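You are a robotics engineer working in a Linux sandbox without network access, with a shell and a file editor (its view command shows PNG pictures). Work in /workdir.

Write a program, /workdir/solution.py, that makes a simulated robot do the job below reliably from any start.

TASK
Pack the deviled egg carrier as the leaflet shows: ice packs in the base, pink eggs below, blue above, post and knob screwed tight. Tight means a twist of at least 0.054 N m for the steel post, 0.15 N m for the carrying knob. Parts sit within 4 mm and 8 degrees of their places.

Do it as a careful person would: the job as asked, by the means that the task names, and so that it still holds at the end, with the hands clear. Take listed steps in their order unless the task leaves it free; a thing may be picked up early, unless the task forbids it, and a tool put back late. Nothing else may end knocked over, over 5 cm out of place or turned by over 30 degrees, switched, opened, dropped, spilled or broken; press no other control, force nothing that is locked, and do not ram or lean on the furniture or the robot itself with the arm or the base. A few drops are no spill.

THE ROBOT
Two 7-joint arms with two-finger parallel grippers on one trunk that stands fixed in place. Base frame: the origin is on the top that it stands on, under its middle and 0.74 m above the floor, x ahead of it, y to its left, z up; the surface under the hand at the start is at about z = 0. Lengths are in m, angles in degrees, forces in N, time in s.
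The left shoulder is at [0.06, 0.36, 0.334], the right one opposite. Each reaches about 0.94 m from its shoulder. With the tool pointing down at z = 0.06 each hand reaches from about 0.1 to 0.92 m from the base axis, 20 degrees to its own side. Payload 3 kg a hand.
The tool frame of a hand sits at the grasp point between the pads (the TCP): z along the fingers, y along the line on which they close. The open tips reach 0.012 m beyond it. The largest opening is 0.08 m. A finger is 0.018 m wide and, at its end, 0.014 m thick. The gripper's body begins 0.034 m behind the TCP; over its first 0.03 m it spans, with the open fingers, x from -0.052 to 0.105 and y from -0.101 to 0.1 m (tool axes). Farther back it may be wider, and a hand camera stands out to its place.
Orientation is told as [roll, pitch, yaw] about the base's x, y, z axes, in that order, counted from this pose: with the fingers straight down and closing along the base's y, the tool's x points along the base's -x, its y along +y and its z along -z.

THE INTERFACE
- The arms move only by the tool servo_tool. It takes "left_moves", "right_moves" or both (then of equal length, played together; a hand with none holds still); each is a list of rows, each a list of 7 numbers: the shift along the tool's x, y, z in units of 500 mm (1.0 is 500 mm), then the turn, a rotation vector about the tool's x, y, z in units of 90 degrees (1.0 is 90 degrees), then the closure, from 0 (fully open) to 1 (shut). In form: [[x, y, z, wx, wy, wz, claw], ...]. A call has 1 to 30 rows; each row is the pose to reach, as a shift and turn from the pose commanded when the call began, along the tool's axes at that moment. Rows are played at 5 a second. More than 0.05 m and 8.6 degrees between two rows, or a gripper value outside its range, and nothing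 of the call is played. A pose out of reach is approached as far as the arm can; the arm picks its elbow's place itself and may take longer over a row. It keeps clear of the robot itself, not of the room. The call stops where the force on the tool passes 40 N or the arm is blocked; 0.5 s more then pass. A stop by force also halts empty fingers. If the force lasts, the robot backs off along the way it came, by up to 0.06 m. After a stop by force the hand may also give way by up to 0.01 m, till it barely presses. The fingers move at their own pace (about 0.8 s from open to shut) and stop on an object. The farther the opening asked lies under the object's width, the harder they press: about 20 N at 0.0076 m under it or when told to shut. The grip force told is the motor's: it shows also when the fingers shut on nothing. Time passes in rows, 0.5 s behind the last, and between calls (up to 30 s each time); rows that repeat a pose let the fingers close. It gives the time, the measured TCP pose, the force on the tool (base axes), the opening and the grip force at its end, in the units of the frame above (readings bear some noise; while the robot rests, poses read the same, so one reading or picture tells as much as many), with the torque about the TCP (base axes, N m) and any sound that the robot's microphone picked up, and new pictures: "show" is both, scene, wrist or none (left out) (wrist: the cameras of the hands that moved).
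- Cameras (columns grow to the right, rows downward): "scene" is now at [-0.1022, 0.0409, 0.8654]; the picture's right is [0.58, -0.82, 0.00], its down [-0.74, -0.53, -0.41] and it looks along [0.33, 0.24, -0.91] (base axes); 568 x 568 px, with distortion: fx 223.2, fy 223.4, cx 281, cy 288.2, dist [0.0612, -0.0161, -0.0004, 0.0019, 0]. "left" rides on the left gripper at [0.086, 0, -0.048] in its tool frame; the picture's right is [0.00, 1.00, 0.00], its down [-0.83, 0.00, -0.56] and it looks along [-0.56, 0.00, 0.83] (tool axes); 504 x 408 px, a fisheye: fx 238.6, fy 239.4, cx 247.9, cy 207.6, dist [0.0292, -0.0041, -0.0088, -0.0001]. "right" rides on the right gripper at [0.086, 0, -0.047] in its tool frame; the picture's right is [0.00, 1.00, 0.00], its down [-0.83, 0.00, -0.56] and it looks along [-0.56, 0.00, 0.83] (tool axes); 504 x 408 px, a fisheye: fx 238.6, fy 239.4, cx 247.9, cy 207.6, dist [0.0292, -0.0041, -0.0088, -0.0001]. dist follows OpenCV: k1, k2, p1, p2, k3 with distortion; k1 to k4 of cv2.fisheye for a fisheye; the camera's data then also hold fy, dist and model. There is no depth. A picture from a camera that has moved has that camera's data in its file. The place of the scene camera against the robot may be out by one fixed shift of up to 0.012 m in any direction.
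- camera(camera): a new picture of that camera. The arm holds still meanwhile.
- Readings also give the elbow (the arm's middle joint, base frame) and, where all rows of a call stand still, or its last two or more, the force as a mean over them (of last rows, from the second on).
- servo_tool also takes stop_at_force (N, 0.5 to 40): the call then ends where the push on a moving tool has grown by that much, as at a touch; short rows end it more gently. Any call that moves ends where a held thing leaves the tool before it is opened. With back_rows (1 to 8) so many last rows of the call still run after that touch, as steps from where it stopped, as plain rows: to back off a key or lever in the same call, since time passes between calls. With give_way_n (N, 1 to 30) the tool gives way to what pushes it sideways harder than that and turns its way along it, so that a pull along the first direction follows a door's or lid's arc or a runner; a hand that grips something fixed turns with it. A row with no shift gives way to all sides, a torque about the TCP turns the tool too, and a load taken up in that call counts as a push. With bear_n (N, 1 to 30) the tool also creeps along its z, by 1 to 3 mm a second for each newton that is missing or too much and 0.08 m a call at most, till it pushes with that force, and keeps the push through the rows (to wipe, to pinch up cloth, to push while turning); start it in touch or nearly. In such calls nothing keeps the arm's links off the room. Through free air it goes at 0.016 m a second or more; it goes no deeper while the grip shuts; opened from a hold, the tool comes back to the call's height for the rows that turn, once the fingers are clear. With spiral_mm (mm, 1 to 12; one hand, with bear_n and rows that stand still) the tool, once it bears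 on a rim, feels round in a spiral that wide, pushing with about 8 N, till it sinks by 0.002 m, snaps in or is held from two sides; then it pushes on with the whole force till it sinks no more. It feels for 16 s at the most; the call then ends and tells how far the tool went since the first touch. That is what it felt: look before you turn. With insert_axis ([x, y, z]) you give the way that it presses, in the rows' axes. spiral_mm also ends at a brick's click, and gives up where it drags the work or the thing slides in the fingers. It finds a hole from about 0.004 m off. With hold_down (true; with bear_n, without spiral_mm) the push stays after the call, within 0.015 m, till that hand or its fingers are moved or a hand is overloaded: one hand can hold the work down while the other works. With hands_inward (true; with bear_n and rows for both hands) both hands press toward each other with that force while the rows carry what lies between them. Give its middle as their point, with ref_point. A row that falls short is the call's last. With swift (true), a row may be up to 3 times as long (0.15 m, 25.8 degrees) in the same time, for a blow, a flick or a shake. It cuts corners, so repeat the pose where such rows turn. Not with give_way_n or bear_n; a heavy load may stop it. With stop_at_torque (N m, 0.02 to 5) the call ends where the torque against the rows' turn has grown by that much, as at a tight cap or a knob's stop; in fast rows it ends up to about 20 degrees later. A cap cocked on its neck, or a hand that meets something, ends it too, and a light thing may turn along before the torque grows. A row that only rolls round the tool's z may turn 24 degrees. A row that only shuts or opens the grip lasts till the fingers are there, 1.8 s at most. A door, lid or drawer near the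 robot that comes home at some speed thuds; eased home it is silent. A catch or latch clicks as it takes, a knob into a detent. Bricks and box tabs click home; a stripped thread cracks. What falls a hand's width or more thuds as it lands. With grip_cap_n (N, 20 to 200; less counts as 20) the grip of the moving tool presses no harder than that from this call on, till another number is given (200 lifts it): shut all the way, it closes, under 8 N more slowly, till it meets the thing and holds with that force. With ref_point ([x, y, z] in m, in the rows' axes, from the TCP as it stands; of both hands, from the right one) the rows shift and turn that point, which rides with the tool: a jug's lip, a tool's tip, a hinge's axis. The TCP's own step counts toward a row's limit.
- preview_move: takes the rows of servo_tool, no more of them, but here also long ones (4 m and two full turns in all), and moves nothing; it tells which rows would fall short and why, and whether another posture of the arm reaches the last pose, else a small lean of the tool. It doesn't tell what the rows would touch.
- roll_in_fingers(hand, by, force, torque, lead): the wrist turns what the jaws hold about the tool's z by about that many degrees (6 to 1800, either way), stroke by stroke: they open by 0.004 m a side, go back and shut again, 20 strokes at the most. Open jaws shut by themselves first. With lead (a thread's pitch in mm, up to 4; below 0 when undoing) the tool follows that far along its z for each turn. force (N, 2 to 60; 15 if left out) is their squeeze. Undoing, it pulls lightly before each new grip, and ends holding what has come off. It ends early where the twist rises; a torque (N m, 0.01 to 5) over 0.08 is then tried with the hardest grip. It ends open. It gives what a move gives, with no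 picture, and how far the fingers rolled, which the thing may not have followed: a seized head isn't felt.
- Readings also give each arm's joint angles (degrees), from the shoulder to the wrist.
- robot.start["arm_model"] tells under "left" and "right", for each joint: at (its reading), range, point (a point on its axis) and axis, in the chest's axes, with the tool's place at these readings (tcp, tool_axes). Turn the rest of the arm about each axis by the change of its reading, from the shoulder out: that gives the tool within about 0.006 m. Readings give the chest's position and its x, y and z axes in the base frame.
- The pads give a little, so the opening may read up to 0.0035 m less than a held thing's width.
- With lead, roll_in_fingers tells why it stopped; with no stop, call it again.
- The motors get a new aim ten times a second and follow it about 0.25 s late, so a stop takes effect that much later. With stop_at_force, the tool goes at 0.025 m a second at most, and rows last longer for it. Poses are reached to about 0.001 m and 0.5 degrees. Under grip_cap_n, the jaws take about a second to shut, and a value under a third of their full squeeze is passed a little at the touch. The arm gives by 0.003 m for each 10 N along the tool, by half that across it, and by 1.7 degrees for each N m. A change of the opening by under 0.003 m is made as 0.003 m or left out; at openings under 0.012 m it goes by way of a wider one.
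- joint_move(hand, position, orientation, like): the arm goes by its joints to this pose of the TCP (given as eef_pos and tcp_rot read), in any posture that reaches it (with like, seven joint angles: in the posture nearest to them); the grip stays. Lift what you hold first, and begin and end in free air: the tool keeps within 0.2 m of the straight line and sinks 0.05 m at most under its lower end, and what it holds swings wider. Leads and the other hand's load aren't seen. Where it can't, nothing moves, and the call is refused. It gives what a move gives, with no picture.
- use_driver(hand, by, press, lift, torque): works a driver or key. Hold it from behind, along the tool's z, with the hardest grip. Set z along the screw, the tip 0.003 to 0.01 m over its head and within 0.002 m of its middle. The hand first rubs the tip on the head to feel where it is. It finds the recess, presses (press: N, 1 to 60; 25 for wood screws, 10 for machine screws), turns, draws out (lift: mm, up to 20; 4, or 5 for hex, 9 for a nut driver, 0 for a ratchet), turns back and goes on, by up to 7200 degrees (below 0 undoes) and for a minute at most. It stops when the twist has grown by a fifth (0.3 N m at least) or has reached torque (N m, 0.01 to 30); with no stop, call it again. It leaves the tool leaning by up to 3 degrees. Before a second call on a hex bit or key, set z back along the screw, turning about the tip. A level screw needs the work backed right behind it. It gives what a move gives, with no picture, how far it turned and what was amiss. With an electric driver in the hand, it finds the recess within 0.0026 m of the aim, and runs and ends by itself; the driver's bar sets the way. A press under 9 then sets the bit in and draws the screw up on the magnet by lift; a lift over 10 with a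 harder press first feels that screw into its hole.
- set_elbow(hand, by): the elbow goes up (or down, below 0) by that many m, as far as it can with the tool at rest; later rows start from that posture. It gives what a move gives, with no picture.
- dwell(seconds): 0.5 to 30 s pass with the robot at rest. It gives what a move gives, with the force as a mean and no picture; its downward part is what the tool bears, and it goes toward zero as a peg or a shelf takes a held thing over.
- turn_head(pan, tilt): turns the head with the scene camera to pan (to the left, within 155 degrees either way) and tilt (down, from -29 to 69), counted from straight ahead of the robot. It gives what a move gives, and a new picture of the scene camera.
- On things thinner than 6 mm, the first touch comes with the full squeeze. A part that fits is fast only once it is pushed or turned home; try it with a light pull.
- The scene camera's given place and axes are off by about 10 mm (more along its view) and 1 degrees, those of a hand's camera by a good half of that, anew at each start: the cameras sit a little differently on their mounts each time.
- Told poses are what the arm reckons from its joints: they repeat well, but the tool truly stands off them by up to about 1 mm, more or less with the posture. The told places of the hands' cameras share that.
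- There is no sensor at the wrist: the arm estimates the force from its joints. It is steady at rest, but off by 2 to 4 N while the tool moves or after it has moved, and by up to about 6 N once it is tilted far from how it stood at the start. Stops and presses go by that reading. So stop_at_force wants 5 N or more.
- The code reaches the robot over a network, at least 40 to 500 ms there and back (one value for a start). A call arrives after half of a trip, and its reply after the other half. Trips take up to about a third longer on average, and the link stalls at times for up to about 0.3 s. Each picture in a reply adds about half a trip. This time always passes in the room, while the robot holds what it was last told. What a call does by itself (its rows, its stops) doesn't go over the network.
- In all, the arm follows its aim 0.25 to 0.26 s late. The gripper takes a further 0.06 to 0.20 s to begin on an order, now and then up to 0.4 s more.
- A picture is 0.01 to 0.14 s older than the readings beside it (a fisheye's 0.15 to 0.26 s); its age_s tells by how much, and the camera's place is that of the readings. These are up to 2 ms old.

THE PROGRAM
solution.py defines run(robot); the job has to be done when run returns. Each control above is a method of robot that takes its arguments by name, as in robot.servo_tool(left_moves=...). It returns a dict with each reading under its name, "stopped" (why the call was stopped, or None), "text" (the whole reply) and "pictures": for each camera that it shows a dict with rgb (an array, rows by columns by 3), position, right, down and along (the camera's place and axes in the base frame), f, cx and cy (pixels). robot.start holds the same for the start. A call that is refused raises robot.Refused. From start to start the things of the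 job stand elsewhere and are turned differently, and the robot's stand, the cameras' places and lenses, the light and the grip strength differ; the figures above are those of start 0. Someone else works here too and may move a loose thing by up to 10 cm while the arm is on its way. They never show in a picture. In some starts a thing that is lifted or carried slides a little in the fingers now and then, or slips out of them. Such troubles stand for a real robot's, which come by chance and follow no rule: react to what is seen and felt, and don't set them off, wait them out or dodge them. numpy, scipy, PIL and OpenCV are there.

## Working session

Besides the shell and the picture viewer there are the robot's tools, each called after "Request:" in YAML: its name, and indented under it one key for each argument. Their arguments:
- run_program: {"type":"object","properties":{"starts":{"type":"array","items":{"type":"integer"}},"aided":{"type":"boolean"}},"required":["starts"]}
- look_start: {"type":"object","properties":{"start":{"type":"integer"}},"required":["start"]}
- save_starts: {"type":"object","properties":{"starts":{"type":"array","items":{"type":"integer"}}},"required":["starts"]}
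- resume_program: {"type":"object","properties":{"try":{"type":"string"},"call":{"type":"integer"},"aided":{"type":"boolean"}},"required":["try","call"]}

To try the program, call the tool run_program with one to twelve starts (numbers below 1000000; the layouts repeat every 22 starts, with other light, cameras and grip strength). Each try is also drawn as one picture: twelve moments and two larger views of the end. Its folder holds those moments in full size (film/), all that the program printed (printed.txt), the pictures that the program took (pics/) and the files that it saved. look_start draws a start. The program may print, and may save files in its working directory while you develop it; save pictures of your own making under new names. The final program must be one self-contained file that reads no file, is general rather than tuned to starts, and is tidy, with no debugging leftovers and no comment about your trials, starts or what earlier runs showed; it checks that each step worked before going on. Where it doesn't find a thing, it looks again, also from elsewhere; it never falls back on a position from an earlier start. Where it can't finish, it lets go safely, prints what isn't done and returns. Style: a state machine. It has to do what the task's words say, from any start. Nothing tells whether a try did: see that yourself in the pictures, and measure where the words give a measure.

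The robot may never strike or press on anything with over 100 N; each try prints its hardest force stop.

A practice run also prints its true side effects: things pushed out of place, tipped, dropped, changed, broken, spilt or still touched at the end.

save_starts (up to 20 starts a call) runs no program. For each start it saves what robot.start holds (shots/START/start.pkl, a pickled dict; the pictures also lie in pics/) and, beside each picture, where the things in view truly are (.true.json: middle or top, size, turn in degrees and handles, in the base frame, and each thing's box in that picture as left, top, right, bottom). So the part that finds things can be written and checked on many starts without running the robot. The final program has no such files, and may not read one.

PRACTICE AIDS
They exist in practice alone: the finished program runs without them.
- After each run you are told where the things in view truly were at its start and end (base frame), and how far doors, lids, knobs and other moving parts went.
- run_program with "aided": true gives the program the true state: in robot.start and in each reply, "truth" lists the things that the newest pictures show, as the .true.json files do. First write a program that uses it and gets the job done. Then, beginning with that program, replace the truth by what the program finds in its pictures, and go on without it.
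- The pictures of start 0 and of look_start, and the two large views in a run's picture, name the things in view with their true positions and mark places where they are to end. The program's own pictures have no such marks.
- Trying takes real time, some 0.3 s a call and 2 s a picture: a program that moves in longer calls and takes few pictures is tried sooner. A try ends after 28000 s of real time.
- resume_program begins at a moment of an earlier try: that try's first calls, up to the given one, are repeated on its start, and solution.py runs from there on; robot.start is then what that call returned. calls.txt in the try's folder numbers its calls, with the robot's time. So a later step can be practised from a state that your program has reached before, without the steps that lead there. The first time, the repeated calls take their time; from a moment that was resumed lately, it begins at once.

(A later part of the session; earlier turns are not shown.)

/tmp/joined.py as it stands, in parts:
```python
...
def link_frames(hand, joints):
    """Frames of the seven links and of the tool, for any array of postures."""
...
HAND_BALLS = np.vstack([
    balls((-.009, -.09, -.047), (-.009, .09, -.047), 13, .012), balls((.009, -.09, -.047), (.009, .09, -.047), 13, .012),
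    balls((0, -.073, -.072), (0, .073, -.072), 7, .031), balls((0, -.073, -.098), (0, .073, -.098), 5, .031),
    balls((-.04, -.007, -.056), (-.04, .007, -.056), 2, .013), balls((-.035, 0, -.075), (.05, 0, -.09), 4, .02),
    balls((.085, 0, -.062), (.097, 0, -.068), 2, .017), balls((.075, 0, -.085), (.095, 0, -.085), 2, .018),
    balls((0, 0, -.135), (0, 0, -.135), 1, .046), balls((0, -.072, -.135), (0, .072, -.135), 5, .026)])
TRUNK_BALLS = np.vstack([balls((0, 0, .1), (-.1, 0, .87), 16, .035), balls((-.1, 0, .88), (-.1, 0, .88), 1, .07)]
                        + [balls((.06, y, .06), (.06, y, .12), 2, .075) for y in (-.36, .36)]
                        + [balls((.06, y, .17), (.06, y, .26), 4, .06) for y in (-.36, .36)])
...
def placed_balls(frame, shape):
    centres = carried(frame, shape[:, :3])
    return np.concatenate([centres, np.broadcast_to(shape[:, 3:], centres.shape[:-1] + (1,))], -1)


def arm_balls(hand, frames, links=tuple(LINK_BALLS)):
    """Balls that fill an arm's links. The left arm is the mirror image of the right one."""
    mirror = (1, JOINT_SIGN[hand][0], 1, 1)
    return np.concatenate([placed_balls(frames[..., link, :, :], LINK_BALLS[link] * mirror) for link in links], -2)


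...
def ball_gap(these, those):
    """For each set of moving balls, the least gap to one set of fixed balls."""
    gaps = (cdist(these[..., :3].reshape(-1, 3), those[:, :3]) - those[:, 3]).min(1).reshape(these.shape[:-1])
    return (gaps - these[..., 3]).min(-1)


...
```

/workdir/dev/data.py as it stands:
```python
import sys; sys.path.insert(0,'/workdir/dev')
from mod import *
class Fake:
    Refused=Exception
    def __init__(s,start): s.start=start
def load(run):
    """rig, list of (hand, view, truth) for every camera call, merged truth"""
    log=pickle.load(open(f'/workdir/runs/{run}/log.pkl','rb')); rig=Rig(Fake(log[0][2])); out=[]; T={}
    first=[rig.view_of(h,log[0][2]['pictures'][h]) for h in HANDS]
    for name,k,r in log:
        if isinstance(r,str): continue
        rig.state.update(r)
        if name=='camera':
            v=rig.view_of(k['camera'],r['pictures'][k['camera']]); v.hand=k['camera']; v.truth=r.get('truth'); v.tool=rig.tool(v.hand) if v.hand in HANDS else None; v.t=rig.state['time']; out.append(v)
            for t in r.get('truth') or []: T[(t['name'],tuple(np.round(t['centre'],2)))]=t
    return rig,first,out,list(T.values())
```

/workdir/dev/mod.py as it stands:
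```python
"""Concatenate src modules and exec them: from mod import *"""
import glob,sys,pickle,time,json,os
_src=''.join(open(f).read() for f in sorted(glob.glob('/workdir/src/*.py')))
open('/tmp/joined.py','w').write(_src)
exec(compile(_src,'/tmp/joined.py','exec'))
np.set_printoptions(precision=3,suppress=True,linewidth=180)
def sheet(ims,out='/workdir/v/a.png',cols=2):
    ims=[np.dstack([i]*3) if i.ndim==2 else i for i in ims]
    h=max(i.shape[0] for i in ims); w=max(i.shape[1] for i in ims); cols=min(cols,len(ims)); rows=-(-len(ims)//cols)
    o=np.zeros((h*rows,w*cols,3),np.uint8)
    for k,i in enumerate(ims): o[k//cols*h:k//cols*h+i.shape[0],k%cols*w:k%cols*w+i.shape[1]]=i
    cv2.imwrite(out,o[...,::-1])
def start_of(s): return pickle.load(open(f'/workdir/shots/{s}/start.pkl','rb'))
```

Request:
run_program:
  starts: [1,2,3,5,8,9,12,13,15,19]
  aided: true

```text
start 1: the program ran to its end; ended at 56 s after 42 calls; force stops 0; side effects: none; picture: runs/025_start1/film.png
truly, at the start (base frame, m): carrier base middle [0.226, 0.15, 0.017], turned -86.0 degrees; ice pack middle [0.349, 0.133, 0.01], turned -97.0 degrees; ice pack middle [0.428, 0.093, 0.01], turned -92.0 degrees; egg tray middle [0.221, -0.045, 0.021], turned -103.0 degrees; pink deviled egg middle [0.077, 0.196, 0.016], turned 150.0 degrees; pink deviled egg middle [0.269, 0.293, 0.026], turned -99.0 degrees; pink deviled egg middle [0.25, 0.38, 0.026], turned 112.0 degrees; pink deviled egg middle [0.519, 0.423, 0.016], turned 124.0 degrees; egg tray middle [0.393, -0.068, 0.021], turned -91.0 degrees; blue deviled egg middle [0.25, 0.463, 0.016], turned 44.0 degrees; blue deviled egg middle [0.19, 0.296, 0.026], turned -111.0 degrees; blue deviled egg middle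 [0.342, 0.382, 0.026], turned 75.0 degrees; blue deviled egg middle [0.375, 0.293, 0.026], turned 161.0 degrees; clear cover middle [0.485, -0.242, 0.054], turned -94.0 degrees; steel post middle [0.209, -0.282, 0.066], turned -86.0 degrees; carrying knob middle [0.146, -0.173, 0.017], turned -141.0 degrees
truly, at the end (base frame, m): carrier base middle [0.226, 0.15, 0.017], turned -86.0 degrees; ice pack middle [0.349, 0.133, 0.01], turned -97.0 degrees; ice pack middle [0.428, 0.093, 0.01], turned -92.0 degrees; egg tray middle [0.221, -0.045, 0.021], turned -103.0 degrees; pink deviled egg middle [0.077, 0.196, 0.016], turned 150.0 degrees; pink deviled egg middle [0.269, 0.293, 0.026], turned -99.0 degrees; pink deviled egg middle [0.25, 0.38, 0.026], turned 112.0 degrees; pink deviled egg middle [0.519, 0.423, 0.016], turned 124.0 degrees; egg tray middle [0.393, -0.068, 0.021], turned -91.0 degrees; blue deviled egg middle [0.25, 0.463, 0.016], turned 44.0 degrees; blue deviled egg middle [0.19, 0.296, 0.026], turned -111.0 degrees; blue deviled egg middle [0.342, 0.382, 0.026], turned 75.0 degrees; blue deviled egg middle [0.4, 0.31, 0.026], turned 160.0 degrees; clear cover middle [0.485, -0.242, 0.054], turned -94.0 degrees; steel post middle [0.209, -0.282, 0.066], turned -86.0 degrees; carrying knob middle [0.146, -0.173, 0.017], turned -141.0 degrees
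NONE left
calls 43 real 105 cpu 1

start 2: the program ran to its end; ended at 66 s after 46 calls; force stops 0; side effects: none; picture: runs/025_start2/film.png
truly, at the start (base frame, m): carrier base middle [0.301, 0.44, 0.017], turned -91.0 degrees; ice pack middle [0.419, 0.423, 0.01], turned -95.0 degrees; ice pack middle [0.472, 0.421, 0.01], turned -91.0 degrees; egg tray middle [0.262, 0.26, 0.021], turned -77.0 degrees; pink deviled egg middle [0.162, 0.439, 0.016], turned 90.0 degrees; pink deviled egg middle [0.173, 0.528, 0.016], turned 75.0 degrees; pink deviled egg middle [0.521, 0.769, 0.016], turned 178.0 degrees; pink deviled egg middle [0.468, 0.667, 0.026], turned -164.0 degrees; egg tray middle [0.421, 0.267, 0.021], turned -90.0 degrees; blue deviled egg middle [0.087, 0.586, 0.016], turned -25.0 degrees; blue deviled egg middle [0.244, 0.655, 0.026], turned -43.0 degrees; blue deviled egg middle [0.294, 0.787, 0.016], turned -104.0 degrees; blue deviled egg middle [0.392, 0.572, 0.026], turned 45.0 degrees; clear cover middle [0.467, 0.051, 0.054], turned 119.0 degrees; steel post middle [0.245, 0.06, 0.066], turned -76.0 degrees; carrying knob middle [0.118, 0.176, 0.017], turned 164.0 degrees
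truly, at the end (base frame, m): carrier base middle [0.301, 0.44, 0.017], turned -91.0 degrees; ice pack middle [0.419, 0.423, 0.01], turned -95.0 degrees; ice pack middle [0.472, 0.421, 0.01], turned -91.0 degrees; egg tray middle [0.262, 0.26, 0.021], turned -77.0 degrees; pink deviled egg middle [0.162, 0.439, 0.016], turned 90.0 degrees; pink deviled egg middle [0.173, 0.528, 0.016], turned 75.0 degrees; pink deviled egg middle [0.521, 0.769, 0.016], turned 178.0 degrees; pink deviled egg middle [0.468, 0.667, 0.026], turned -164.0 degrees; egg tray middle [0.421, 0.267, 0.021], turned -90.0 degrees; blue deviled egg middle [0.087, 0.586, 0.016], turned -25.0 degrees; blue deviled egg middle [0.244, 0.655, 0.026], turned -43.0 degrees; blue deviled egg middle [0.294, 0.787, 0.016], turned -104.0 degrees; blue deviled egg middle [0.392, 0.572, 0.026], turned 45.0 degrees; clear cover middle [0.467, 0.051, 0.054], turned 119.0 degrees; steel post middle [0.245, 0.06, 0.066], turned -76.0 degrees; carrying knob middle [0.118, 0.176, 0.017], turned 164.0 degrees
calls 47 real 119 cpu 1

start 3: the program ran to its end; ended at 60 s after 45 calls; force stops 0; side effects: none; picture: runs/025_start3/film.png
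truly, at the start (base frame, m): carrier base middle [0.297, 0.445, 0.017], turned -90.0 degrees; ice pack middle [0.413, 0.447, 0.01], turned -98.0 degrees; ice pack middle [0.47, 0.442, 0.01], turned -93.0 degrees; egg tray middle [0.201, 0.255, 0.021], turned -88.0 degrees; pink deviled egg middle [0.151, 0.564, 0.016], turned -144.0 degrees; pink deviled egg middle [0.179, 0.471, 0.016], turned -16.0 degrees; pink deviled egg middle [0.187, 0.755, 0.016], turned 133.0 degrees; pink deviled egg middle [0.467, 0.716, 0.018], turned 7.0 degrees; egg tray middle [0.384, 0.275, 0.021], turned -90.0 degrees; blue deviled egg middle [0.416, 0.786, 0.016], turned 85.0 degrees; blue deviled egg middle [0.39, 0.648, 0.026], turned 86.0 degrees; blue deviled egg middle [0.14, 0.657, 0.016], turned 12.0 degrees; blue deviled egg middle [0.44, 0.535, 0.018], turned 180.0 degrees; clear cover middle [0.417, 0.056, 0.054], turned 168.0 degrees; steel post middle [0.146, 0.062, 0.066], turned -127.0 degrees; carrying knob middle [0.175, 0.141, 0.017], turned 169.0 degrees
truly, at the end (base frame, m): carrier base middle [0.297, 0.445, 0.017], turned -90.0 degrees; ice pack middle [0.413, 0.447, 0.01], turned -98.0 degrees; ice pack middle [0.47, 0.442, 0.01], turned -93.0 degrees; egg tray middle [0.201, 0.255, 0.021], turned -88.0 degrees; pink deviled egg middle [0.151, 0.564, 0.016], turned -144.0 degrees; pink deviled egg middle [0.179, 0.471, 0.016], turned -16.0 degrees; pink deviled egg middle [0.187, 0.755, 0.016], turned 133.0 degrees; pink deviled egg middle [0.467, 0.716, 0.018], turned 7.0 degrees; egg tray middle [0.384, 0.275, 0.021], turned -90.0 degrees; blue deviled egg middle [0.416, 0.786, 0.016], turned 85.0 degrees; blue deviled egg middle [0.39, 0.648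, 0.026], turned 86.0 degrees; blue deviled egg middle [0.14, 0.657, 0.016], turned 12.0 degrees; blue deviled egg middle [0.44, 0.535, 0.018], turned 180.0 degrees; clear cover middle [0.417, 0.056, 0.054], turned 168.0 degrees; steel post middle [0.146, 0.062, 0.066], turned -127.0 degrees; carrying knob middle [0.175, 0.141, 0.017], turned 169.0 degrees
calls 46 real 106 cpu 1

start 5: the program ran to its end; ended at 59 s after 40 calls; force stops 0; side effects: none; picture: runs/025_start5/film.png
truly, at the start (base frame, m): carrier base middle [0.22, 0.128, 0.017], turned 179.0 degrees; ice pack middle [0.389, 0.133, 0.01], turned 98.0 degrees; ice pack middle [0.476, 0.143, 0.01], turned 81.0 degrees; egg tray middle [0.274, -0.08, 0.021], turned -95.0 degrees; pink deviled egg middle [0.048, 0.215, 0.016], turned -149.0 degrees; pink deviled egg middle [0.385, 0.338, 0.026], turned -17.0 degrees; pink deviled egg middle [0.31, 0.491, 0.016], turned -127.0 degrees; pink deviled egg middle [0.594, 0.365, 0.016], turned -66.0 degrees; egg tray middle [0.432, -0.023, 0.021], turned -82.0 degrees; blue deviled egg middle [0.257, 0.308, 0.026], turned -97.0 degrees; blue deviled egg middle [0.25, 0.395, 0.026], turned 56.0 degrees; blue deviled egg middle [0.479, 0.29, 0.026], turned 19.0 degrees; blue deviled egg middle [0.385, 0.264, 0.026], turned -106.0 degrees; clear cover middle [0.524, -0.279, 0.054], turned 99.0 degrees; steel post middle [0.212, -0.252, 0.066], turned -113.0 degrees; carrying knob middle [0.156, 0.02, 0.017], turned 21.0 degrees
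truly, at the end (base frame, m): carrier base middle [0.22, 0.128, 0.017], turned 179.0 degrees; ice pack middle [0.389, 0.133, 0.01], turned 98.0 degrees; ice pack middle [0.476, 0.143, 0.01], turned 81.0 degrees; egg tray middle [0.274, -0.08, 0.021], turned -95.0 degrees; pink deviled egg middle [0.048, 0.215, 0.016], turned -149.0 degrees; pink deviled egg middle [0.385, 0.338, 0.026], turned -17.0 degrees; pink deviled egg middle [0.31, 0.491, 0.016], turned -127.0 degrees; pink deviled egg middle [0.594, 0.365, 0.016], turned -66.0 degrees; egg tray middle [0.432, -0.023, 0.021], turned -82.0 degrees; blue deviled egg middle [0.257, 0.308, 0.026], turned -97.0 degrees; blue deviled egg middle [0.25, 0.395, 0.026], turned 56.0 degrees; blue deviled egg middle [0.479, 0.29, 0.026], turned 19.0 degrees; blue deviled egg middle [0.385, 0.264, 0.026], turned -106.0 degrees; clear cover middle [0.524, -0.279, 0.054], turned 99.0 degrees; steel post middle [0.212, -0.252, 0.066], turned -113.0 degrees; carrying knob middle [0.156, 0.02, 0.017], turned 21.0 degrees
NONE left
calls 41 real 101 cpu 1

start 8: the program ran to its end; ended at 57 s after 43 calls; force stops 0; side effects: none; picture: runs/025_start8/film.png
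truly, at the start (base frame, m): carrier base middle [0.253, 0.146, 0.017], turned -85.0 degrees; ice pack middle [0.393, 0.109, 0.01], turned -112.0 degrees; ice pack middle [0.487, 0.101, 0.01], turned -84.0 degrees; egg tray middle [0.268, -0.029, 0.021], turned -95.0 degrees; pink deviled egg middle [0.336, 0.461, 0.016], turned 57.0 degrees; pink deviled egg middle [0.052, 0.224, 0.016], turned -32.0 degrees; pink deviled egg middle [0.385, 0.293, 0.026], turned -87.0 degrees; pink deviled egg middle [0.557, 0.409, 0.016], turned 106.0 degrees; egg tray middle [0.428, -0.077, 0.021], turned -92.0 degrees; blue deviled egg middle [0.475, 0.296, 0.026], turned -7.0 degrees; blue deviled egg middle [0.27, 0.279, 0.026], turned -48.0 degrees; blue deviled egg middle [0.447, 0.452, 0.016], turned -76.0 degrees; blue deviled egg middle [0.249, 0.422, 0.018], turned -36.0 degrees; clear cover middle [0.421, -0.282, 0.054], turned -75.0 degrees; steel post middle [0.237, -0.275, 0.066], turned -68.0 degrees; carrying knob middle [0.091, -0.091, 0.017], turned 3.0 degrees
truly, at the end (base frame, m): carrier base middle [0.253, 0.146, 0.017], turned -85.0 degrees; ice pack middle [0.393, 0.109, 0.01], turned -112.0 degrees; ice pack middle [0.487, 0.101, 0.01], turned -84.0 degrees; egg tray middle [0.268, -0.029, 0.021], turned -95.0 degrees; pink deviled egg middle [0.336, 0.461, 0.016], turned 57.0 degrees; pink deviled egg middle [0.052, 0.224, 0.016], turned -32.0 degrees; pink deviled egg middle [0.385, 0.293, 0.026], turned -87.0 degrees; pink deviled egg middle [0.557, 0.409, 0.016], turned 106.0 degrees; egg tray middle [0.428, -0.077, 0.021], turned -92.0 degrees; blue deviled egg middle [0.475, 0.296, 0.026], turned -7.0 degrees; blue deviled egg middle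 [0.27, 0.279, 0.026], turned -48.0 degrees; blue deviled egg middle [0.447, 0.452, 0.016], turned -76.0 degrees; blue deviled egg middle [0.249, 0.422, 0.018], turned -36.0 degrees; clear cover middle [0.421, -0.282, 0.054], turned -75.0 degrees; steel post middle [0.237, -0.275, 0.066], turned -68.0 degrees; carrying knob middle [0.091, -0.091, 0.017], turned 3.0 degrees
NONE left
calls 44 real 107 cpu 1

start 9: the program crashed; ended at 63 s after 45 calls; force stops 0; side effects: none; picture: runs/025_start9/film.png
truly, at the start (base frame, m): carrier base middle [0.304, 0.137, 0.017], turned -89.0 degrees; ice pack middle [0.41, 0.137, 0.01], turned -94.0 degrees; ice pack middle [0.479, 0.139, 0.01], turned 80.0 degrees; egg tray middle [0.202, -0.037, 0.021], turned -89.0 degrees; pink deviled egg middle [0.139, 0.188, 0.016], turned 159.0 degrees; pink deviled egg middle [0.223, 0.388, 0.026], turned 167.0 degrees; pink deviled egg middle [0.477, 0.37, 0.026], turned 22.0 degrees; pink deviled egg middle [0.443, 0.476, 0.016], turned -89.0 degrees; egg tray middle [0.388, -0.063, 0.021], turned -101.0 degrees; blue deviled egg middle [0.288, 0.284, 0.026], turned -152.0 degrees; blue deviled egg middle [0.32, 0.499, 0.016], turned 22.0 degrees; blue deviled egg middle [0.385, 0.367, 0.026], turned -87.0 degrees; blue deviled egg middle [0.416, 0.241, 0.02], turned -74.0 degrees; clear cover middle [0.555, -0.29, 0.054], turned -5.0 degrees; steel post middle [0.274, -0.296, 0.066], turned -59.0 degrees; carrying knob middle [0.32, -0.206, 0.017], turned 81.0 degrees
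truly, at the end (base frame, m): carrier base middle [0.304, 0.137, 0.017], turned -89.0 degrees; ice pack middle [0.41, 0.137, 0.01], turned -94.0 degrees; ice pack middle [0.479, 0.139, 0.01], turned 80.0 degrees; egg tray middle [0.202, -0.037, 0.021], turned -89.0 degrees; pink deviled egg middle [0.139, 0.188, 0.016], turned 159.0 degrees; pink deviled egg middle [0.223, 0.388, 0.026], turned 167.0 degrees; pink deviled egg middle [0.477, 0.37, 0.026], turned 22.0 degrees; pink deviled egg middle [0.443, 0.476, 0.016], turned -89.0 degrees; egg tray middle [0.388, -0.063, 0.021], turned -101.0 degrees; blue deviled egg middle [0.288, 0.284, 0.026], turned -152.0 degrees; blue deviled egg middle [0.32, 0.499, 0.016], turned 22.0 degrees; blue deviled egg middle [0.385, 0.367, 0.026], turned -87.0 degrees; blue deviled egg middle [0.416, 0.241, 0.02], turned -74.0 degrees; clear cover middle [0.555, -0.29, 0.054], turned -5.0 degrees; steel post middle [0.274, -0.296, 0.066], turned -59.0 degrees; carrying knob middle [0.32, -0.206, 0.017], turned 81.0 degrees
   refused joint_move it found no way there; nothing moved
   refused joint_move it found no way there; nothing moved
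   refused joint_move it found no way there; nothing moved
   refused joint_move it found no way there; nothing moved
calls 46 real 110 cpu 1
Traceback (most recent call last):
  File "solution.py", line 533, in call
    reply = getattr(self.robot, name)(**arguments)
  File "solution.py", line 669, in call
    reply = getattr(self.r, name)(**k)
Refused: it found no way there; nothing moved

The above exception was the direct cause of the following exception:

Traceback (most recent call last):
  File "solution.py", line 682, in run
    _run(rec)
    ~~~~^^^^^
  File "solution.py", line 651, in run
    if go(hand, tools, boxes):
       ~~^^^^^^^^^^^^^^^^^^^^
  File "solution.py", line 625, in go
    for w in way: rig.swing(hand, w)
                  ~~~~~~~~~^^^^^^^^^
  File "solution.py", line 585, in swing
    self.swing(hand, goal, splits - 1)
    ~~~~~~~~~~^^^^^^^^^^^^^^^^^^^^^^^^
  File "solution.py", line 585, in swing
    self.swing(hand, goal, splits - 1)
    ~~~~~~~~~~^^^^^^^^^^^^^^^^^^^^^^^^
  File "solution.py", line 585, in swing
    self.swing(hand, goal, splits - 1)
    ~~~~~~~~~~^^^^^^^^^^^^^^^^^^^^^^^^
  File "solution.py", line 575, in swing
    reply = self.call('joint_move', hand=hand, position=tool[:3, 3].tolist(), like=goal.tolist(),
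  File "solution.py", line 535, in call
    raise Trouble(f'{name} was refused: {refusal}') from refusal
<run_path>.Trouble: joint_move was refused: it found no way there; nothing moved

start 12: the program ran to its end; ended at 72 s after 45 calls; force stops 0; side effects: none; picture: runs/025_start12/film.png
truly, at the start (base frame, m): carrier base middle [0.267, 0.34, 0.017], turned -10.0 degrees; ice pack middle [0.386, 0.341, 0.01], turned -95.0 degrees; ice pack middle [0.476, 0.326, 0.01], turned -91.0 degrees; egg tray middle [0.281, 0.119, 0.021], turned -95.0 degrees; pink deviled egg middle [0.142, 0.575, 0.016], turned 114.0 degrees; pink deviled egg middle [0.275, 0.578, 0.026], turned -16.0 degrees; pink deviled egg middle [0.385, 0.493, 0.026], turned -87.0 degrees; pink deviled egg middle [0.458, 0.66, 0.016], turned -172.0 degrees; egg tray middle [0.435, 0.165, 0.021], turned -90.0 degrees; blue deviled egg middle [0.276, 0.709, 0.016], turned -154.0 degrees; blue deviled egg middle [0.14, 0.492, 0.016], turned 39.0 degrees; blue deviled egg middle [0.358, 0.675, 0.016], turned 25.0 degrees; blue deviled egg middle [0.474, 0.439, 0.018], turned -162.0 degrees; clear cover middle [0.497, -0.035, 0.054], turned 39.0 degrees; steel post middle [0.234, -0.078, 0.066], turned -85.0 degrees; carrying knob middle [0.125, 0.114, 0.017], turned 78.0 degrees
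truly, at the end (base frame, m): carrier base middle [0.267, 0.34, 0.017], turned -10.0 degrees; ice pack middle [0.386, 0.341, 0.01], turned -95.0 degrees; ice pack middle [0.476, 0.326, 0.01], turned -91.0 degrees; egg tray middle [0.281, 0.119, 0.021], turned -95.0 degrees; pink deviled egg middle [0.275, 0.578, 0.026], turned -16.0 degrees; pink deviled egg middle [0.385, 0.493, 0.026], turned -87.0 degrees; pink deviled egg middle [0.458, 0.66, 0.016], turned -172.0 degrees; egg tray middle [0.435, 0.165, 0.021], turned -90.0 degrees; blue deviled egg middle [0.276, 0.709, 0.016], turned -154.0 degrees; blue deviled egg middle [0.358, 0.675, 0.016], turned 25.0 degrees; blue deviled egg middle [0.474, 0.439, 0.018], turned -162.0 degrees; clear cover middle [0.497, -0.035, 0.054], turned 39.0 degrees; steel post middle [0.234, -0.078, 0.066], turned -85.0 degrees; carrying knob middle [0.125, 0.114, 0.017], turned 78.0 degrees; blue dye cup middle [0.472, -0.243, 0.038], turned -90.0 degrees; red dye cup middle [0.362, -0.243, 0.038], turned -90.0 degrees
calls 46 real 113 cpu 1

start 13: the program ran to its end; ended at 61 s after 41 calls; force stops 0; side effects: none; picture: runs/025_start13/film.png
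truly, at the start (base frame, m): carrier base middle [0.249, 0.138, 0.017], turned -90.0 degrees; ice pack middle [0.376, 0.12, 0.01], turned -73.0 degrees; ice pack middle [0.468, 0.112, 0.01], turned -80.0 degrees; egg tray middle [0.272, -0.074, 0.021], turned -84.0 degrees; pink deviled egg middle [0.169, 0.418, 0.016], turned -126.0 degrees; pink deviled egg middle [0.258, 0.478, 0.016], turned -163.0 degrees; pink deviled egg middle [0.422, 0.448, 0.016], turned -78.0 degrees; pink deviled egg middle [0.339, 0.477, 0.016], turned -91.0 degrees; egg tray middle [0.424, -0.053, 0.021], turned -88.0 degrees; blue deviled egg middle [0.28, 0.399, 0.026], turned 17.0 degrees; blue deviled egg middle [0.103, 0.197, 0.016], turned -93.0 degrees; blue deviled egg middle [0.533, 0.439, 0.016], turned -168.0 degrees; blue deviled egg middle [0.421, 0.239, 0.018], turned -14.0 degrees; clear cover middle [0.406, -0.271, 0.054], turned -95.0 degrees; steel post middle [0.151, -0.129, 0.066], turned -62.0 degrees; carrying knob middle [0.568, -0.197, 0.017], turned 172.0 degrees
truly, at the end (base frame, m): carrier base middle [0.249, 0.138, 0.017], turned -90.0 degrees; ice pack middle [0.376, 0.12, 0.01], turned -73.0 degrees; ice pack middle [0.468, 0.112, 0.01], turned -80.0 degrees; egg tray middle [0.272, -0.074, 0.021], turned -84.0 degrees; pink deviled egg middle [0.258, 0.478, 0.016], turned -163.0 degrees; pink deviled egg middle [0.422, 0.448, 0.016], turned -78.0 degrees; pink deviled egg middle [0.339, 0.477, 0.016], turned -91.0 degrees; egg tray middle [0.424, -0.053, 0.021], turned -88.0 degrees; blue deviled egg middle [0.28, 0.399, 0.026], turned 17.0 degrees; blue deviled egg middle [0.103, 0.197, 0.016], turned -93.0 degrees; blue deviled egg middle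 [0.533, 0.439, 0.016], turned -168.0 degrees; blue deviled egg middle [0.421, 0.239, 0.018], turned -14.0 degrees; clear cover middle [0.406, -0.271, 0.054], turned -95.0 degrees; steel post middle [0.151, -0.129, 0.066], turned -62.0 degrees; carrying knob middle [0.568, -0.197, 0.017], turned 172.0 degrees; red dye cup middle [0.362, -0.443, 0.038], turned -90.0 degrees
NONE right
calls 42 real 98 cpu 1

start 15: the program ran to its end; ended at 62 s after 46 calls; force stops 0; side effects: none; picture: runs/025_start15/film.png
truly, at the start (base frame, m): carrier base middle [0.286, 0.542, 0.017], turned -92.0 degrees; ice pack middle [0.413, 0.533, 0.01], turned -102.0 degrees; ice pack middle [0.478, 0.564, 0.01], turned -90.0 degrees; egg tray middle [0.256, 0.36, 0.021], turned -78.0 degrees; pink deviled egg middle [0.125, 0.537, 0.016], turned 5.0 degrees; pink deviled egg middle [0.172, 0.776, 0.016], turned -28.0 degrees; pink deviled egg middle [0.38, 0.745, 0.026], turned -145.0 degrees; pink deviled egg middle [0.455, 0.885, 0.016], turned -144.0 degrees; egg tray middle [0.441, 0.358, 0.021], turned -88.0 degrees; blue deviled egg middle [0.169, 0.621, 0.016], turned 88.0 degrees; blue deviled egg middle [0.304, 0.899, 0.016], turned 89.0 degrees; blue deviled egg middle [0.238, 0.666, 0.026], turned 3.0 degrees; blue deviled egg middle [0.455, 0.682, 0.026], turned -93.0 degrees; clear cover middle [0.426, 0.159, 0.054], turned 1.0 degrees; steel post middle [0.286, 0.127, 0.066], turned -58.0 degrees; carrying knob middle [0.205, 0.189, 0.017], turned -160.0 degrees
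truly, at the end (base frame, m): carrier base middle [0.286, 0.542, 0.017], turned -92.0 degrees; ice pack middle [0.413, 0.533, 0.01], turned -102.0 degrees; ice pack middle [0.478, 0.564, 0.01], turned -90.0 degrees; egg tray middle [0.256, 0.36, 0.021], turned -78.0 degrees; pink deviled egg middle [0.125, 0.537, 0.016], turned 5.0 degrees; pink deviled egg middle [0.172, 0.776, 0.016], turned -28.0 degrees; pink deviled egg middle [0.38, 0.745, 0.026], turned -145.0 degrees; pink deviled egg middle [0.455, 0.885, 0.016], turned -144.0 degrees; egg tray middle [0.441, 0.358, 0.021], turned -88.0 degrees; blue deviled egg middle [0.169, 0.621, 0.016], turned 88.0 degrees; blue deviled egg middle [0.304, 0.899, 0.016], turned 89.0 degrees; blue deviled egg middle [0.238, 0.666, 0.026], turned 3.0 degrees; blue deviled egg middle [0.455, 0.682, 0.026], turned -93.0 degrees; clear cover middle [0.426, 0.159, 0.054], turned 1.0 degrees; steel post middle [0.286, 0.127, 0.066], turned -58.0 degrees; carrying knob middle [0.205, 0.189, 0.017], turned -160.0 degrees
calls 47 real 105 cpu 1

start 19: the program ran to its end; ended at 68 s after 48 calls; force stops 0; side effects: none; picture: runs/025_start19/film.png
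truly, at the start (base frame, m): carrier base middle [0.275, 0.463, 0.017], turned 91.0 degrees; ice pack middle [0.39, 0.453, 0.01], turned -86.0 degrees; ice pack middle [0.488, 0.409, 0.01], turned -74.0 degrees; egg tray middle [0.234, 0.243, 0.021], turned 32.0 degrees; pink deviled egg middle [0.253, 0.667, 0.026], turned -84.0 degrees; pink deviled egg middle [0.331, 0.629, 0.026], turned 55.0 degrees; pink deviled egg middle [0.135, 0.611, 0.016], turned 78.0 degrees; pink deviled egg middle [0.13, 0.769, 0.016], turned -142.0 degrees; egg tray middle [0.436, 0.244, 0.021], turned -106.0 degrees; blue deviled egg middle [0.38, 0.757, 0.016], turned 160.0 degrees; blue deviled egg middle [0.469, 0.559, 0.026], turned -44.0 degrees; blue deviled egg middle [0.413, 0.656, 0.026], turned -1.0 degrees; blue deviled egg middle [0.544, 0.721, 0.016], turned 175.0 degrees; clear cover middle [0.447, 0.042, 0.054], turned -23.0 degrees; steel post middle [0.275, 0.089, 0.066], turned -117.0 degrees; carrying knob middle [0.089, 0.134, 0.017], turned -79.0 degrees
truly, at the end (base frame, m): carrier base middle [0.275, 0.463, 0.017], turned 91.0 degrees; ice pack middle [0.39, 0.453, 0.01], turned -86.0 degrees; ice pack middle [0.488, 0.409, 0.01], turned -74.0 degrees; egg tray middle [0.234, 0.243, 0.021], turned 32.0 degrees; pink deviled egg middle [0.253, 0.667, 0.026], turned -84.0 degrees; pink deviled egg middle [0.331, 0.629, 0.026], turned 55.0 degrees; pink deviled egg middle [0.135, 0.611, 0.016], turned 78.0 degrees; pink deviled egg middle [0.13, 0.769, 0.016], turned -142.0 degrees; egg tray middle [0.436, 0.244, 0.021], turned -106.0 degrees; blue deviled egg middle [0.38, 0.757, 0.016], turned 160.0 degrees; blue deviled egg middle [0.469, 0.559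, 0.026], turned -44.0 degrees; blue deviled egg middle [0.413, 0.656, 0.026], turned -1.0 degrees; blue deviled egg middle [0.544, 0.721, 0.016], turned 175.0 degrees; clear cover middle [0.447, 0.042, 0.054], turned -23.0 degrees; steel post middle [0.275, 0.089, 0.066], turned -117.0 degrees; carrying knob middle [0.089, 0.134, 0.017], turned -79.0 degrees
calls 49 real 113 cpu 2
```

```bash
cd /workdir && python3 - <<'E'
import sys; sys.path.insert(0,'/workdir/dev')
from data import *
log=pickle.load(open('runs/025_start1/log.pkl','rb'))
for name,k,r in log[:26]:
    e=[t['centre'] for t in r.get('truth') or [] if 'blue dev' in t['name'] and t['centre'][0]>.36]
    print(name,r.get('time'),r.get('left_eef_pos'),e)
log=pickle.load(open('runs/025_start9/log.pkl','rb'))
for name,k,r in log[-10:]:
    if name=='joint_move': print(np.array(k['position']),np.array(k['orientation']).round(),np.array(k['like']).round(),r if isinstance(r,str) else r['right_joint angles'])
E
```

```text
start 0.0 [0.3116, 0.4657, 0.325] [[0.375, 0.293, 0.026]]
joint_move 1.1 [0.3116, 0.4656, 0.325] [[0.375, 0.293, 0.026]]
joint_move 3.8 [0.3117, 0.4656, 0.325] [[0.375, 0.293, 0.026]]
joint_move 5.3 [0.2314, 0.3888, 0.314] [[0.375, 0.293, 0.026]]
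camera None None [[0.375, 0.293, 0.026]]
joint_move 7.7 [0.4016, 0.4271, 0.2721] [[0.375, 0.293, 0.026]]
camera None None [[0.375, 0.293, 0.026]]
joint_move 10.6 [0.4187, 0.3089, 0.3091] [[0.375, 0.293, 0.026]]
camera None None [[0.375, 0.293, 0.026]]
joint_move 13.7 [0.1934, 0.1789, 0.2948] [[0.375, 0.293, 0.026]]
camera None None [[0.375, 0.293, 0.026]]
joint_move 17.4 [0.3863, 0.1662, 0.2712] [[0.375, 0.293, 0.026]]
camera None None [[0.375, 0.293, 0.026]]
joint_move 19.8 [0.3846, 0.3101, 0.25] [[0.375, 0.293, 0.026]]
camera None None [[0.375, 0.293, 0.026]]
joint_move 21.5 [0.3753, 0.2935, 0.1098] [[0.4, 0.31, 0.026]]
camera None None [[0.4, 0.31, 0.026]]
joint_move 24.4 [0.4193, 0.3301, 0.6007] [[0.4, 0.31, 0.026]]
joint_move 26.9 [0.4203, 0.3297, 0.6] [[0.4, 0.31, 0.026]]
camera None None [[0.4, 0.31, 0.026]]
joint_move 29.3 [0.4204, 0.3296, 0.6] [[0.4, 0.31, 0.026]]
camera None None [[0.4, 0.31, 0.026]]
joint_move 32.3 [0.4204, 0.3297, 0.6] [[0.4, 0.31, 0.026]]
camera None None [[0.4, 0.31, 0.026]]
joint_move 35.6 [0.4204, 0.3297, 0.6] [[0.4, 0.31, 0.026]]
camera None None [[0.4, 0.31, 0.026]]
[ 0.293 -0.29   0.175] [ 0. 15. 17.] [ 55. -40. -46. 171. -32.  60.  24.] [51.8, -39.1, -43.2, 171.3, -29.3, 59.2, 22.3]
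[ 0.32  -0.206  0.102] [ 0.  0. 71.] [ 95. -25. -81. 169. -60.  28.   0.] it found no way there; nothing moved
[ 0.316 -0.248  0.135] [ 2.  7. 43.] [ 73. -32. -62. 170. -44.  44.  11.] [71.9, -30.6, -60.3, 170.1, -42.5, 42.9, 9.9]
[ 0.32  -0.206  0.102] [ 0.  0. 71.] [ 95. -25. -81. 169. -60.  28.   0.] it found no way there; nothing moved
[ 0.321 -0.226  0.117] [ 2.  3. 57.] [ 83. -28. -71. 169. -51.  36.   5.] [81.0, -25.5, -67.4, 169.7, -47.5, 34.4, 2.7]
[ 0.32  -0.206  0.102] [ 0.  0. 71.] [ 95. -25. -81. 169. -60.  28.   0.] it found no way there; nothing moved
[ 0.321 -0.216  0.11 ] [ 1.  2. 64.] [ 88. -25. -74. 169. -54.  31.   1.] [85.6, -22.6, -71.2, 169.7, -50.5, 29.4, -0.7]
[ 0.32  -0.206  0.102] [ 0.  0. 71.] [ 95. -25. -81. 169. -60.  28.   0.] it found no way there; nothing moved
```

```bash
cd /workdir && python3 - <<'E'
import sys; sys.path.insert(0,'/workdir/dev')
from data import *
def gaps(h,q):
    F=link_frames(h,q); o={}
    L={k:arm_balls(h,F,(k,)) for k in range(6)}; L['t']=placed_balls(F[7],HAND_BALLS); L['T']=TRUNK_BALLS
    return {f'{a}{b}':round(float(ball_gap(L[a],L[b]))*1000) for a,b in((4,0),(4,1),(5,0),(5,1),(4,'T'),(5,'T'),(3,'T'),(2,'T'),('t','T'),('t',4),('t',1))}
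rows=[]
for f in glob.glob('runs/02[45]*/log.pkl'):
    for name,k,r in pickle.load(open(f,'rb')):
        if name=='joint_move':
            q=np.array(k['like'] if isinstance(r,str) else r[k['hand']+'_joint angles']); g=gaps(k['hand'],q)
            rows.append((min(v for a,v in g.items() if a!='t4'),isinstance(r,str),k['hand'],q.round(),g))
rows.sort(key=lambda r:r[0])
for r in rows[:14]: print(r[1:])
print(sorted(r[4]['t4'] for r in rows)[:10])
for q in ([6.7,-44,6.3,170.3,5.4,53.7,8],[46.3,-24.3,-5.2,148.6,-2.6,55.6,43],[-47.1,11.2,37.5,152.2,159.2,-20.1,-170.3],[-53.3,9.8,42.7,152.1,161.8,-21.6,-174.]): print(q,gaps('left',np.array(q)))
E
```

```text
(True, 'right', array([ 95., -25., -81., 169., -60.,  28.,   0.]), {'40': 31, '41': 0, '50': 110, '51': 87, '4T': 76, '5T': 159, '3T': 229, '2T': 175, 'tT': 149, 't4': 16, 't1': 143})
(True, 'right', array([ 95., -25., -81., 169., -60.,  28.,   0.]), {'40': 31, '41': 0, '50': 110, '51': 87, '4T': 76, '5T': 159, '3T': 229, '2T': 175, 'tT': 149, 't4': 16, 't1': 143})
(True, 'right', array([ 95., -25., -81., 169., -60.,  28.,   0.]), {'40': 31, '41': 0, '50': 110, '51': 87, '4T': 76, '5T': 159, '3T': 229, '2T': 175, 'tT': 149, 't4': 16, 't1': 143})
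(True, 'right', array([ 95., -25., -81., 169., -60.,  28.,   0.]), {'40': 31, '41': 0, '50': 110, '51': 87, '4T': 76, '5T': 159, '3T': 229, '2T': 175, 'tT': 149, 't4': 16, 't1': 143})
(False, 'right', array([ 53.,   4.,  22., 158.,  -4.,  20.,   3.]), {'40': 218, '41': 106, '50': 255, '51': 212, '4T': 10, '5T': 87, '3T': 143, '2T': 168, 'tT': 33, 't4': 16, 't1': 236})
(False, 'right', array([130.,  -7., -53., 150., -10.,  35.,   7.]), {'40': 209, '41': 121, '50': 248, '51': 216, '4T': 10, '5T': 91, '3T': 172, '2T': 180, 'tT': 54, 't4': 16, 't1': 211})
(False, 'right', array([ 37.,   1.,  48., 115., -23.,  85., -43.]), {'40': 372, '41': 181, '50': 494, '51': 386, '4T': 16, '5T': 134, '3T': 119, '2T': 180, 'tT': 107, 't4': 8, 't1': 307})
(False, 'right', array([ 43.,   1.,  41., 115., -23.,  86., -42.]), {'40': 370, '41': 181, '50': 491, '51': 391, '4T': 16, '5T': 134, '3T': 118, '2T': 180, 'tT': 106, 't4': 8, 't1': 314})
(False, 'right', array([ 40.,   2.,  44., 114., -23.,  86., -43.]), {'40': 372, '41': 181, '50': 493, '51': 391, '4T': 17, '5T': 135, '3T': 118, '2T': 180, 'tT': 107, 't4': 8, 't1': 311})
(False, 'right', array([ 38.,   2.,  46., 114., -23.,  86., -42.]), {'40': 373, '41': 182, '50': 494, '51': 390, '4T': 17, '5T': 135, '3T': 119, '2T': 180, 'tT': 107, 't4': 8, 't1': 310})
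(False, 'right', array([ 39.,   2.,  45., 114., -23.,  86., -42.]), {'40': 372, '41': 182, '50': 494, '51': 390, '4T': 17, '5T': 135, '3T': 118, '2T': 180, 'tT': 107, 't4': 8, 't1': 311})
(False, 'right', array([ 42.,   1.,  42., 115., -23.,  86., -43.]), {'40': 371, '41': 181, '50': 492, '51': 391, '4T': 17, '5T': 136, '3T': 118, '2T': 180, 'tT': 108, 't4': 8, 't1': 313})
(False, 'left', array([ 12., -73.,  55., 162.,  22.,  89., -80.]), {'40': 235, '41': 96, '50': 258, '51': 131, '4T': 17, '5T': 106, '3T': 172, '2T': 137, 'tT': 118, 't4': -5, 't1': 38})
(False, 'right', array([ 42.,   2.,  42., 114., -23.,  86., -42.]), {'40': 371, '41': 182, '50': 493, '51': 392, '4T': 17, '5T': 136, '3T': 118, '2T': 180, 'tT': 108, 't4': 8, 't1': 314})
[-5, -2, -2, -2, -2, -2, -2, -2, -2, -2]
[6.7, -44, 6.3, 170.3, 5.4, 53.7, 8] {'40': 172, '41': 77, '50': 196, '51': 155, '4T': 169, '5T': 196, '3T': 241, '2T': 164, 'tT': 124, 't4': 16, 't1': 116}
[46.3, -24.3, -5.2, 148.6, -2.6, 55.6, 43] {'40': 260, '41': 124, '50': 306, '51': 277, '4T': 213, '5T': 309, '3T': 278, '2T': 175, 'tT': 261, 't4': 16, 't1': 253}
[-47.1, 11.2, 37.5, 152.2, 159.2, -20.1, -170.3] {'40': 254, '41': 117, '50': 167, '51': 112, '4T': 229, '5T': 139, '3T': 263, '2T': 179, 'tT': 73, 't4': 16, 't1': 136}
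[-53.3, 9.8, 42.7, 152.1, 161.8, -21.6, -174.0] {'40': 257, '41': 117, '50': 172, '51': 105, '4T': 231, '5T': 140, '3T': 265, '2T': 179, 'tT': 75, 't4': 16, 't1': 125}
```

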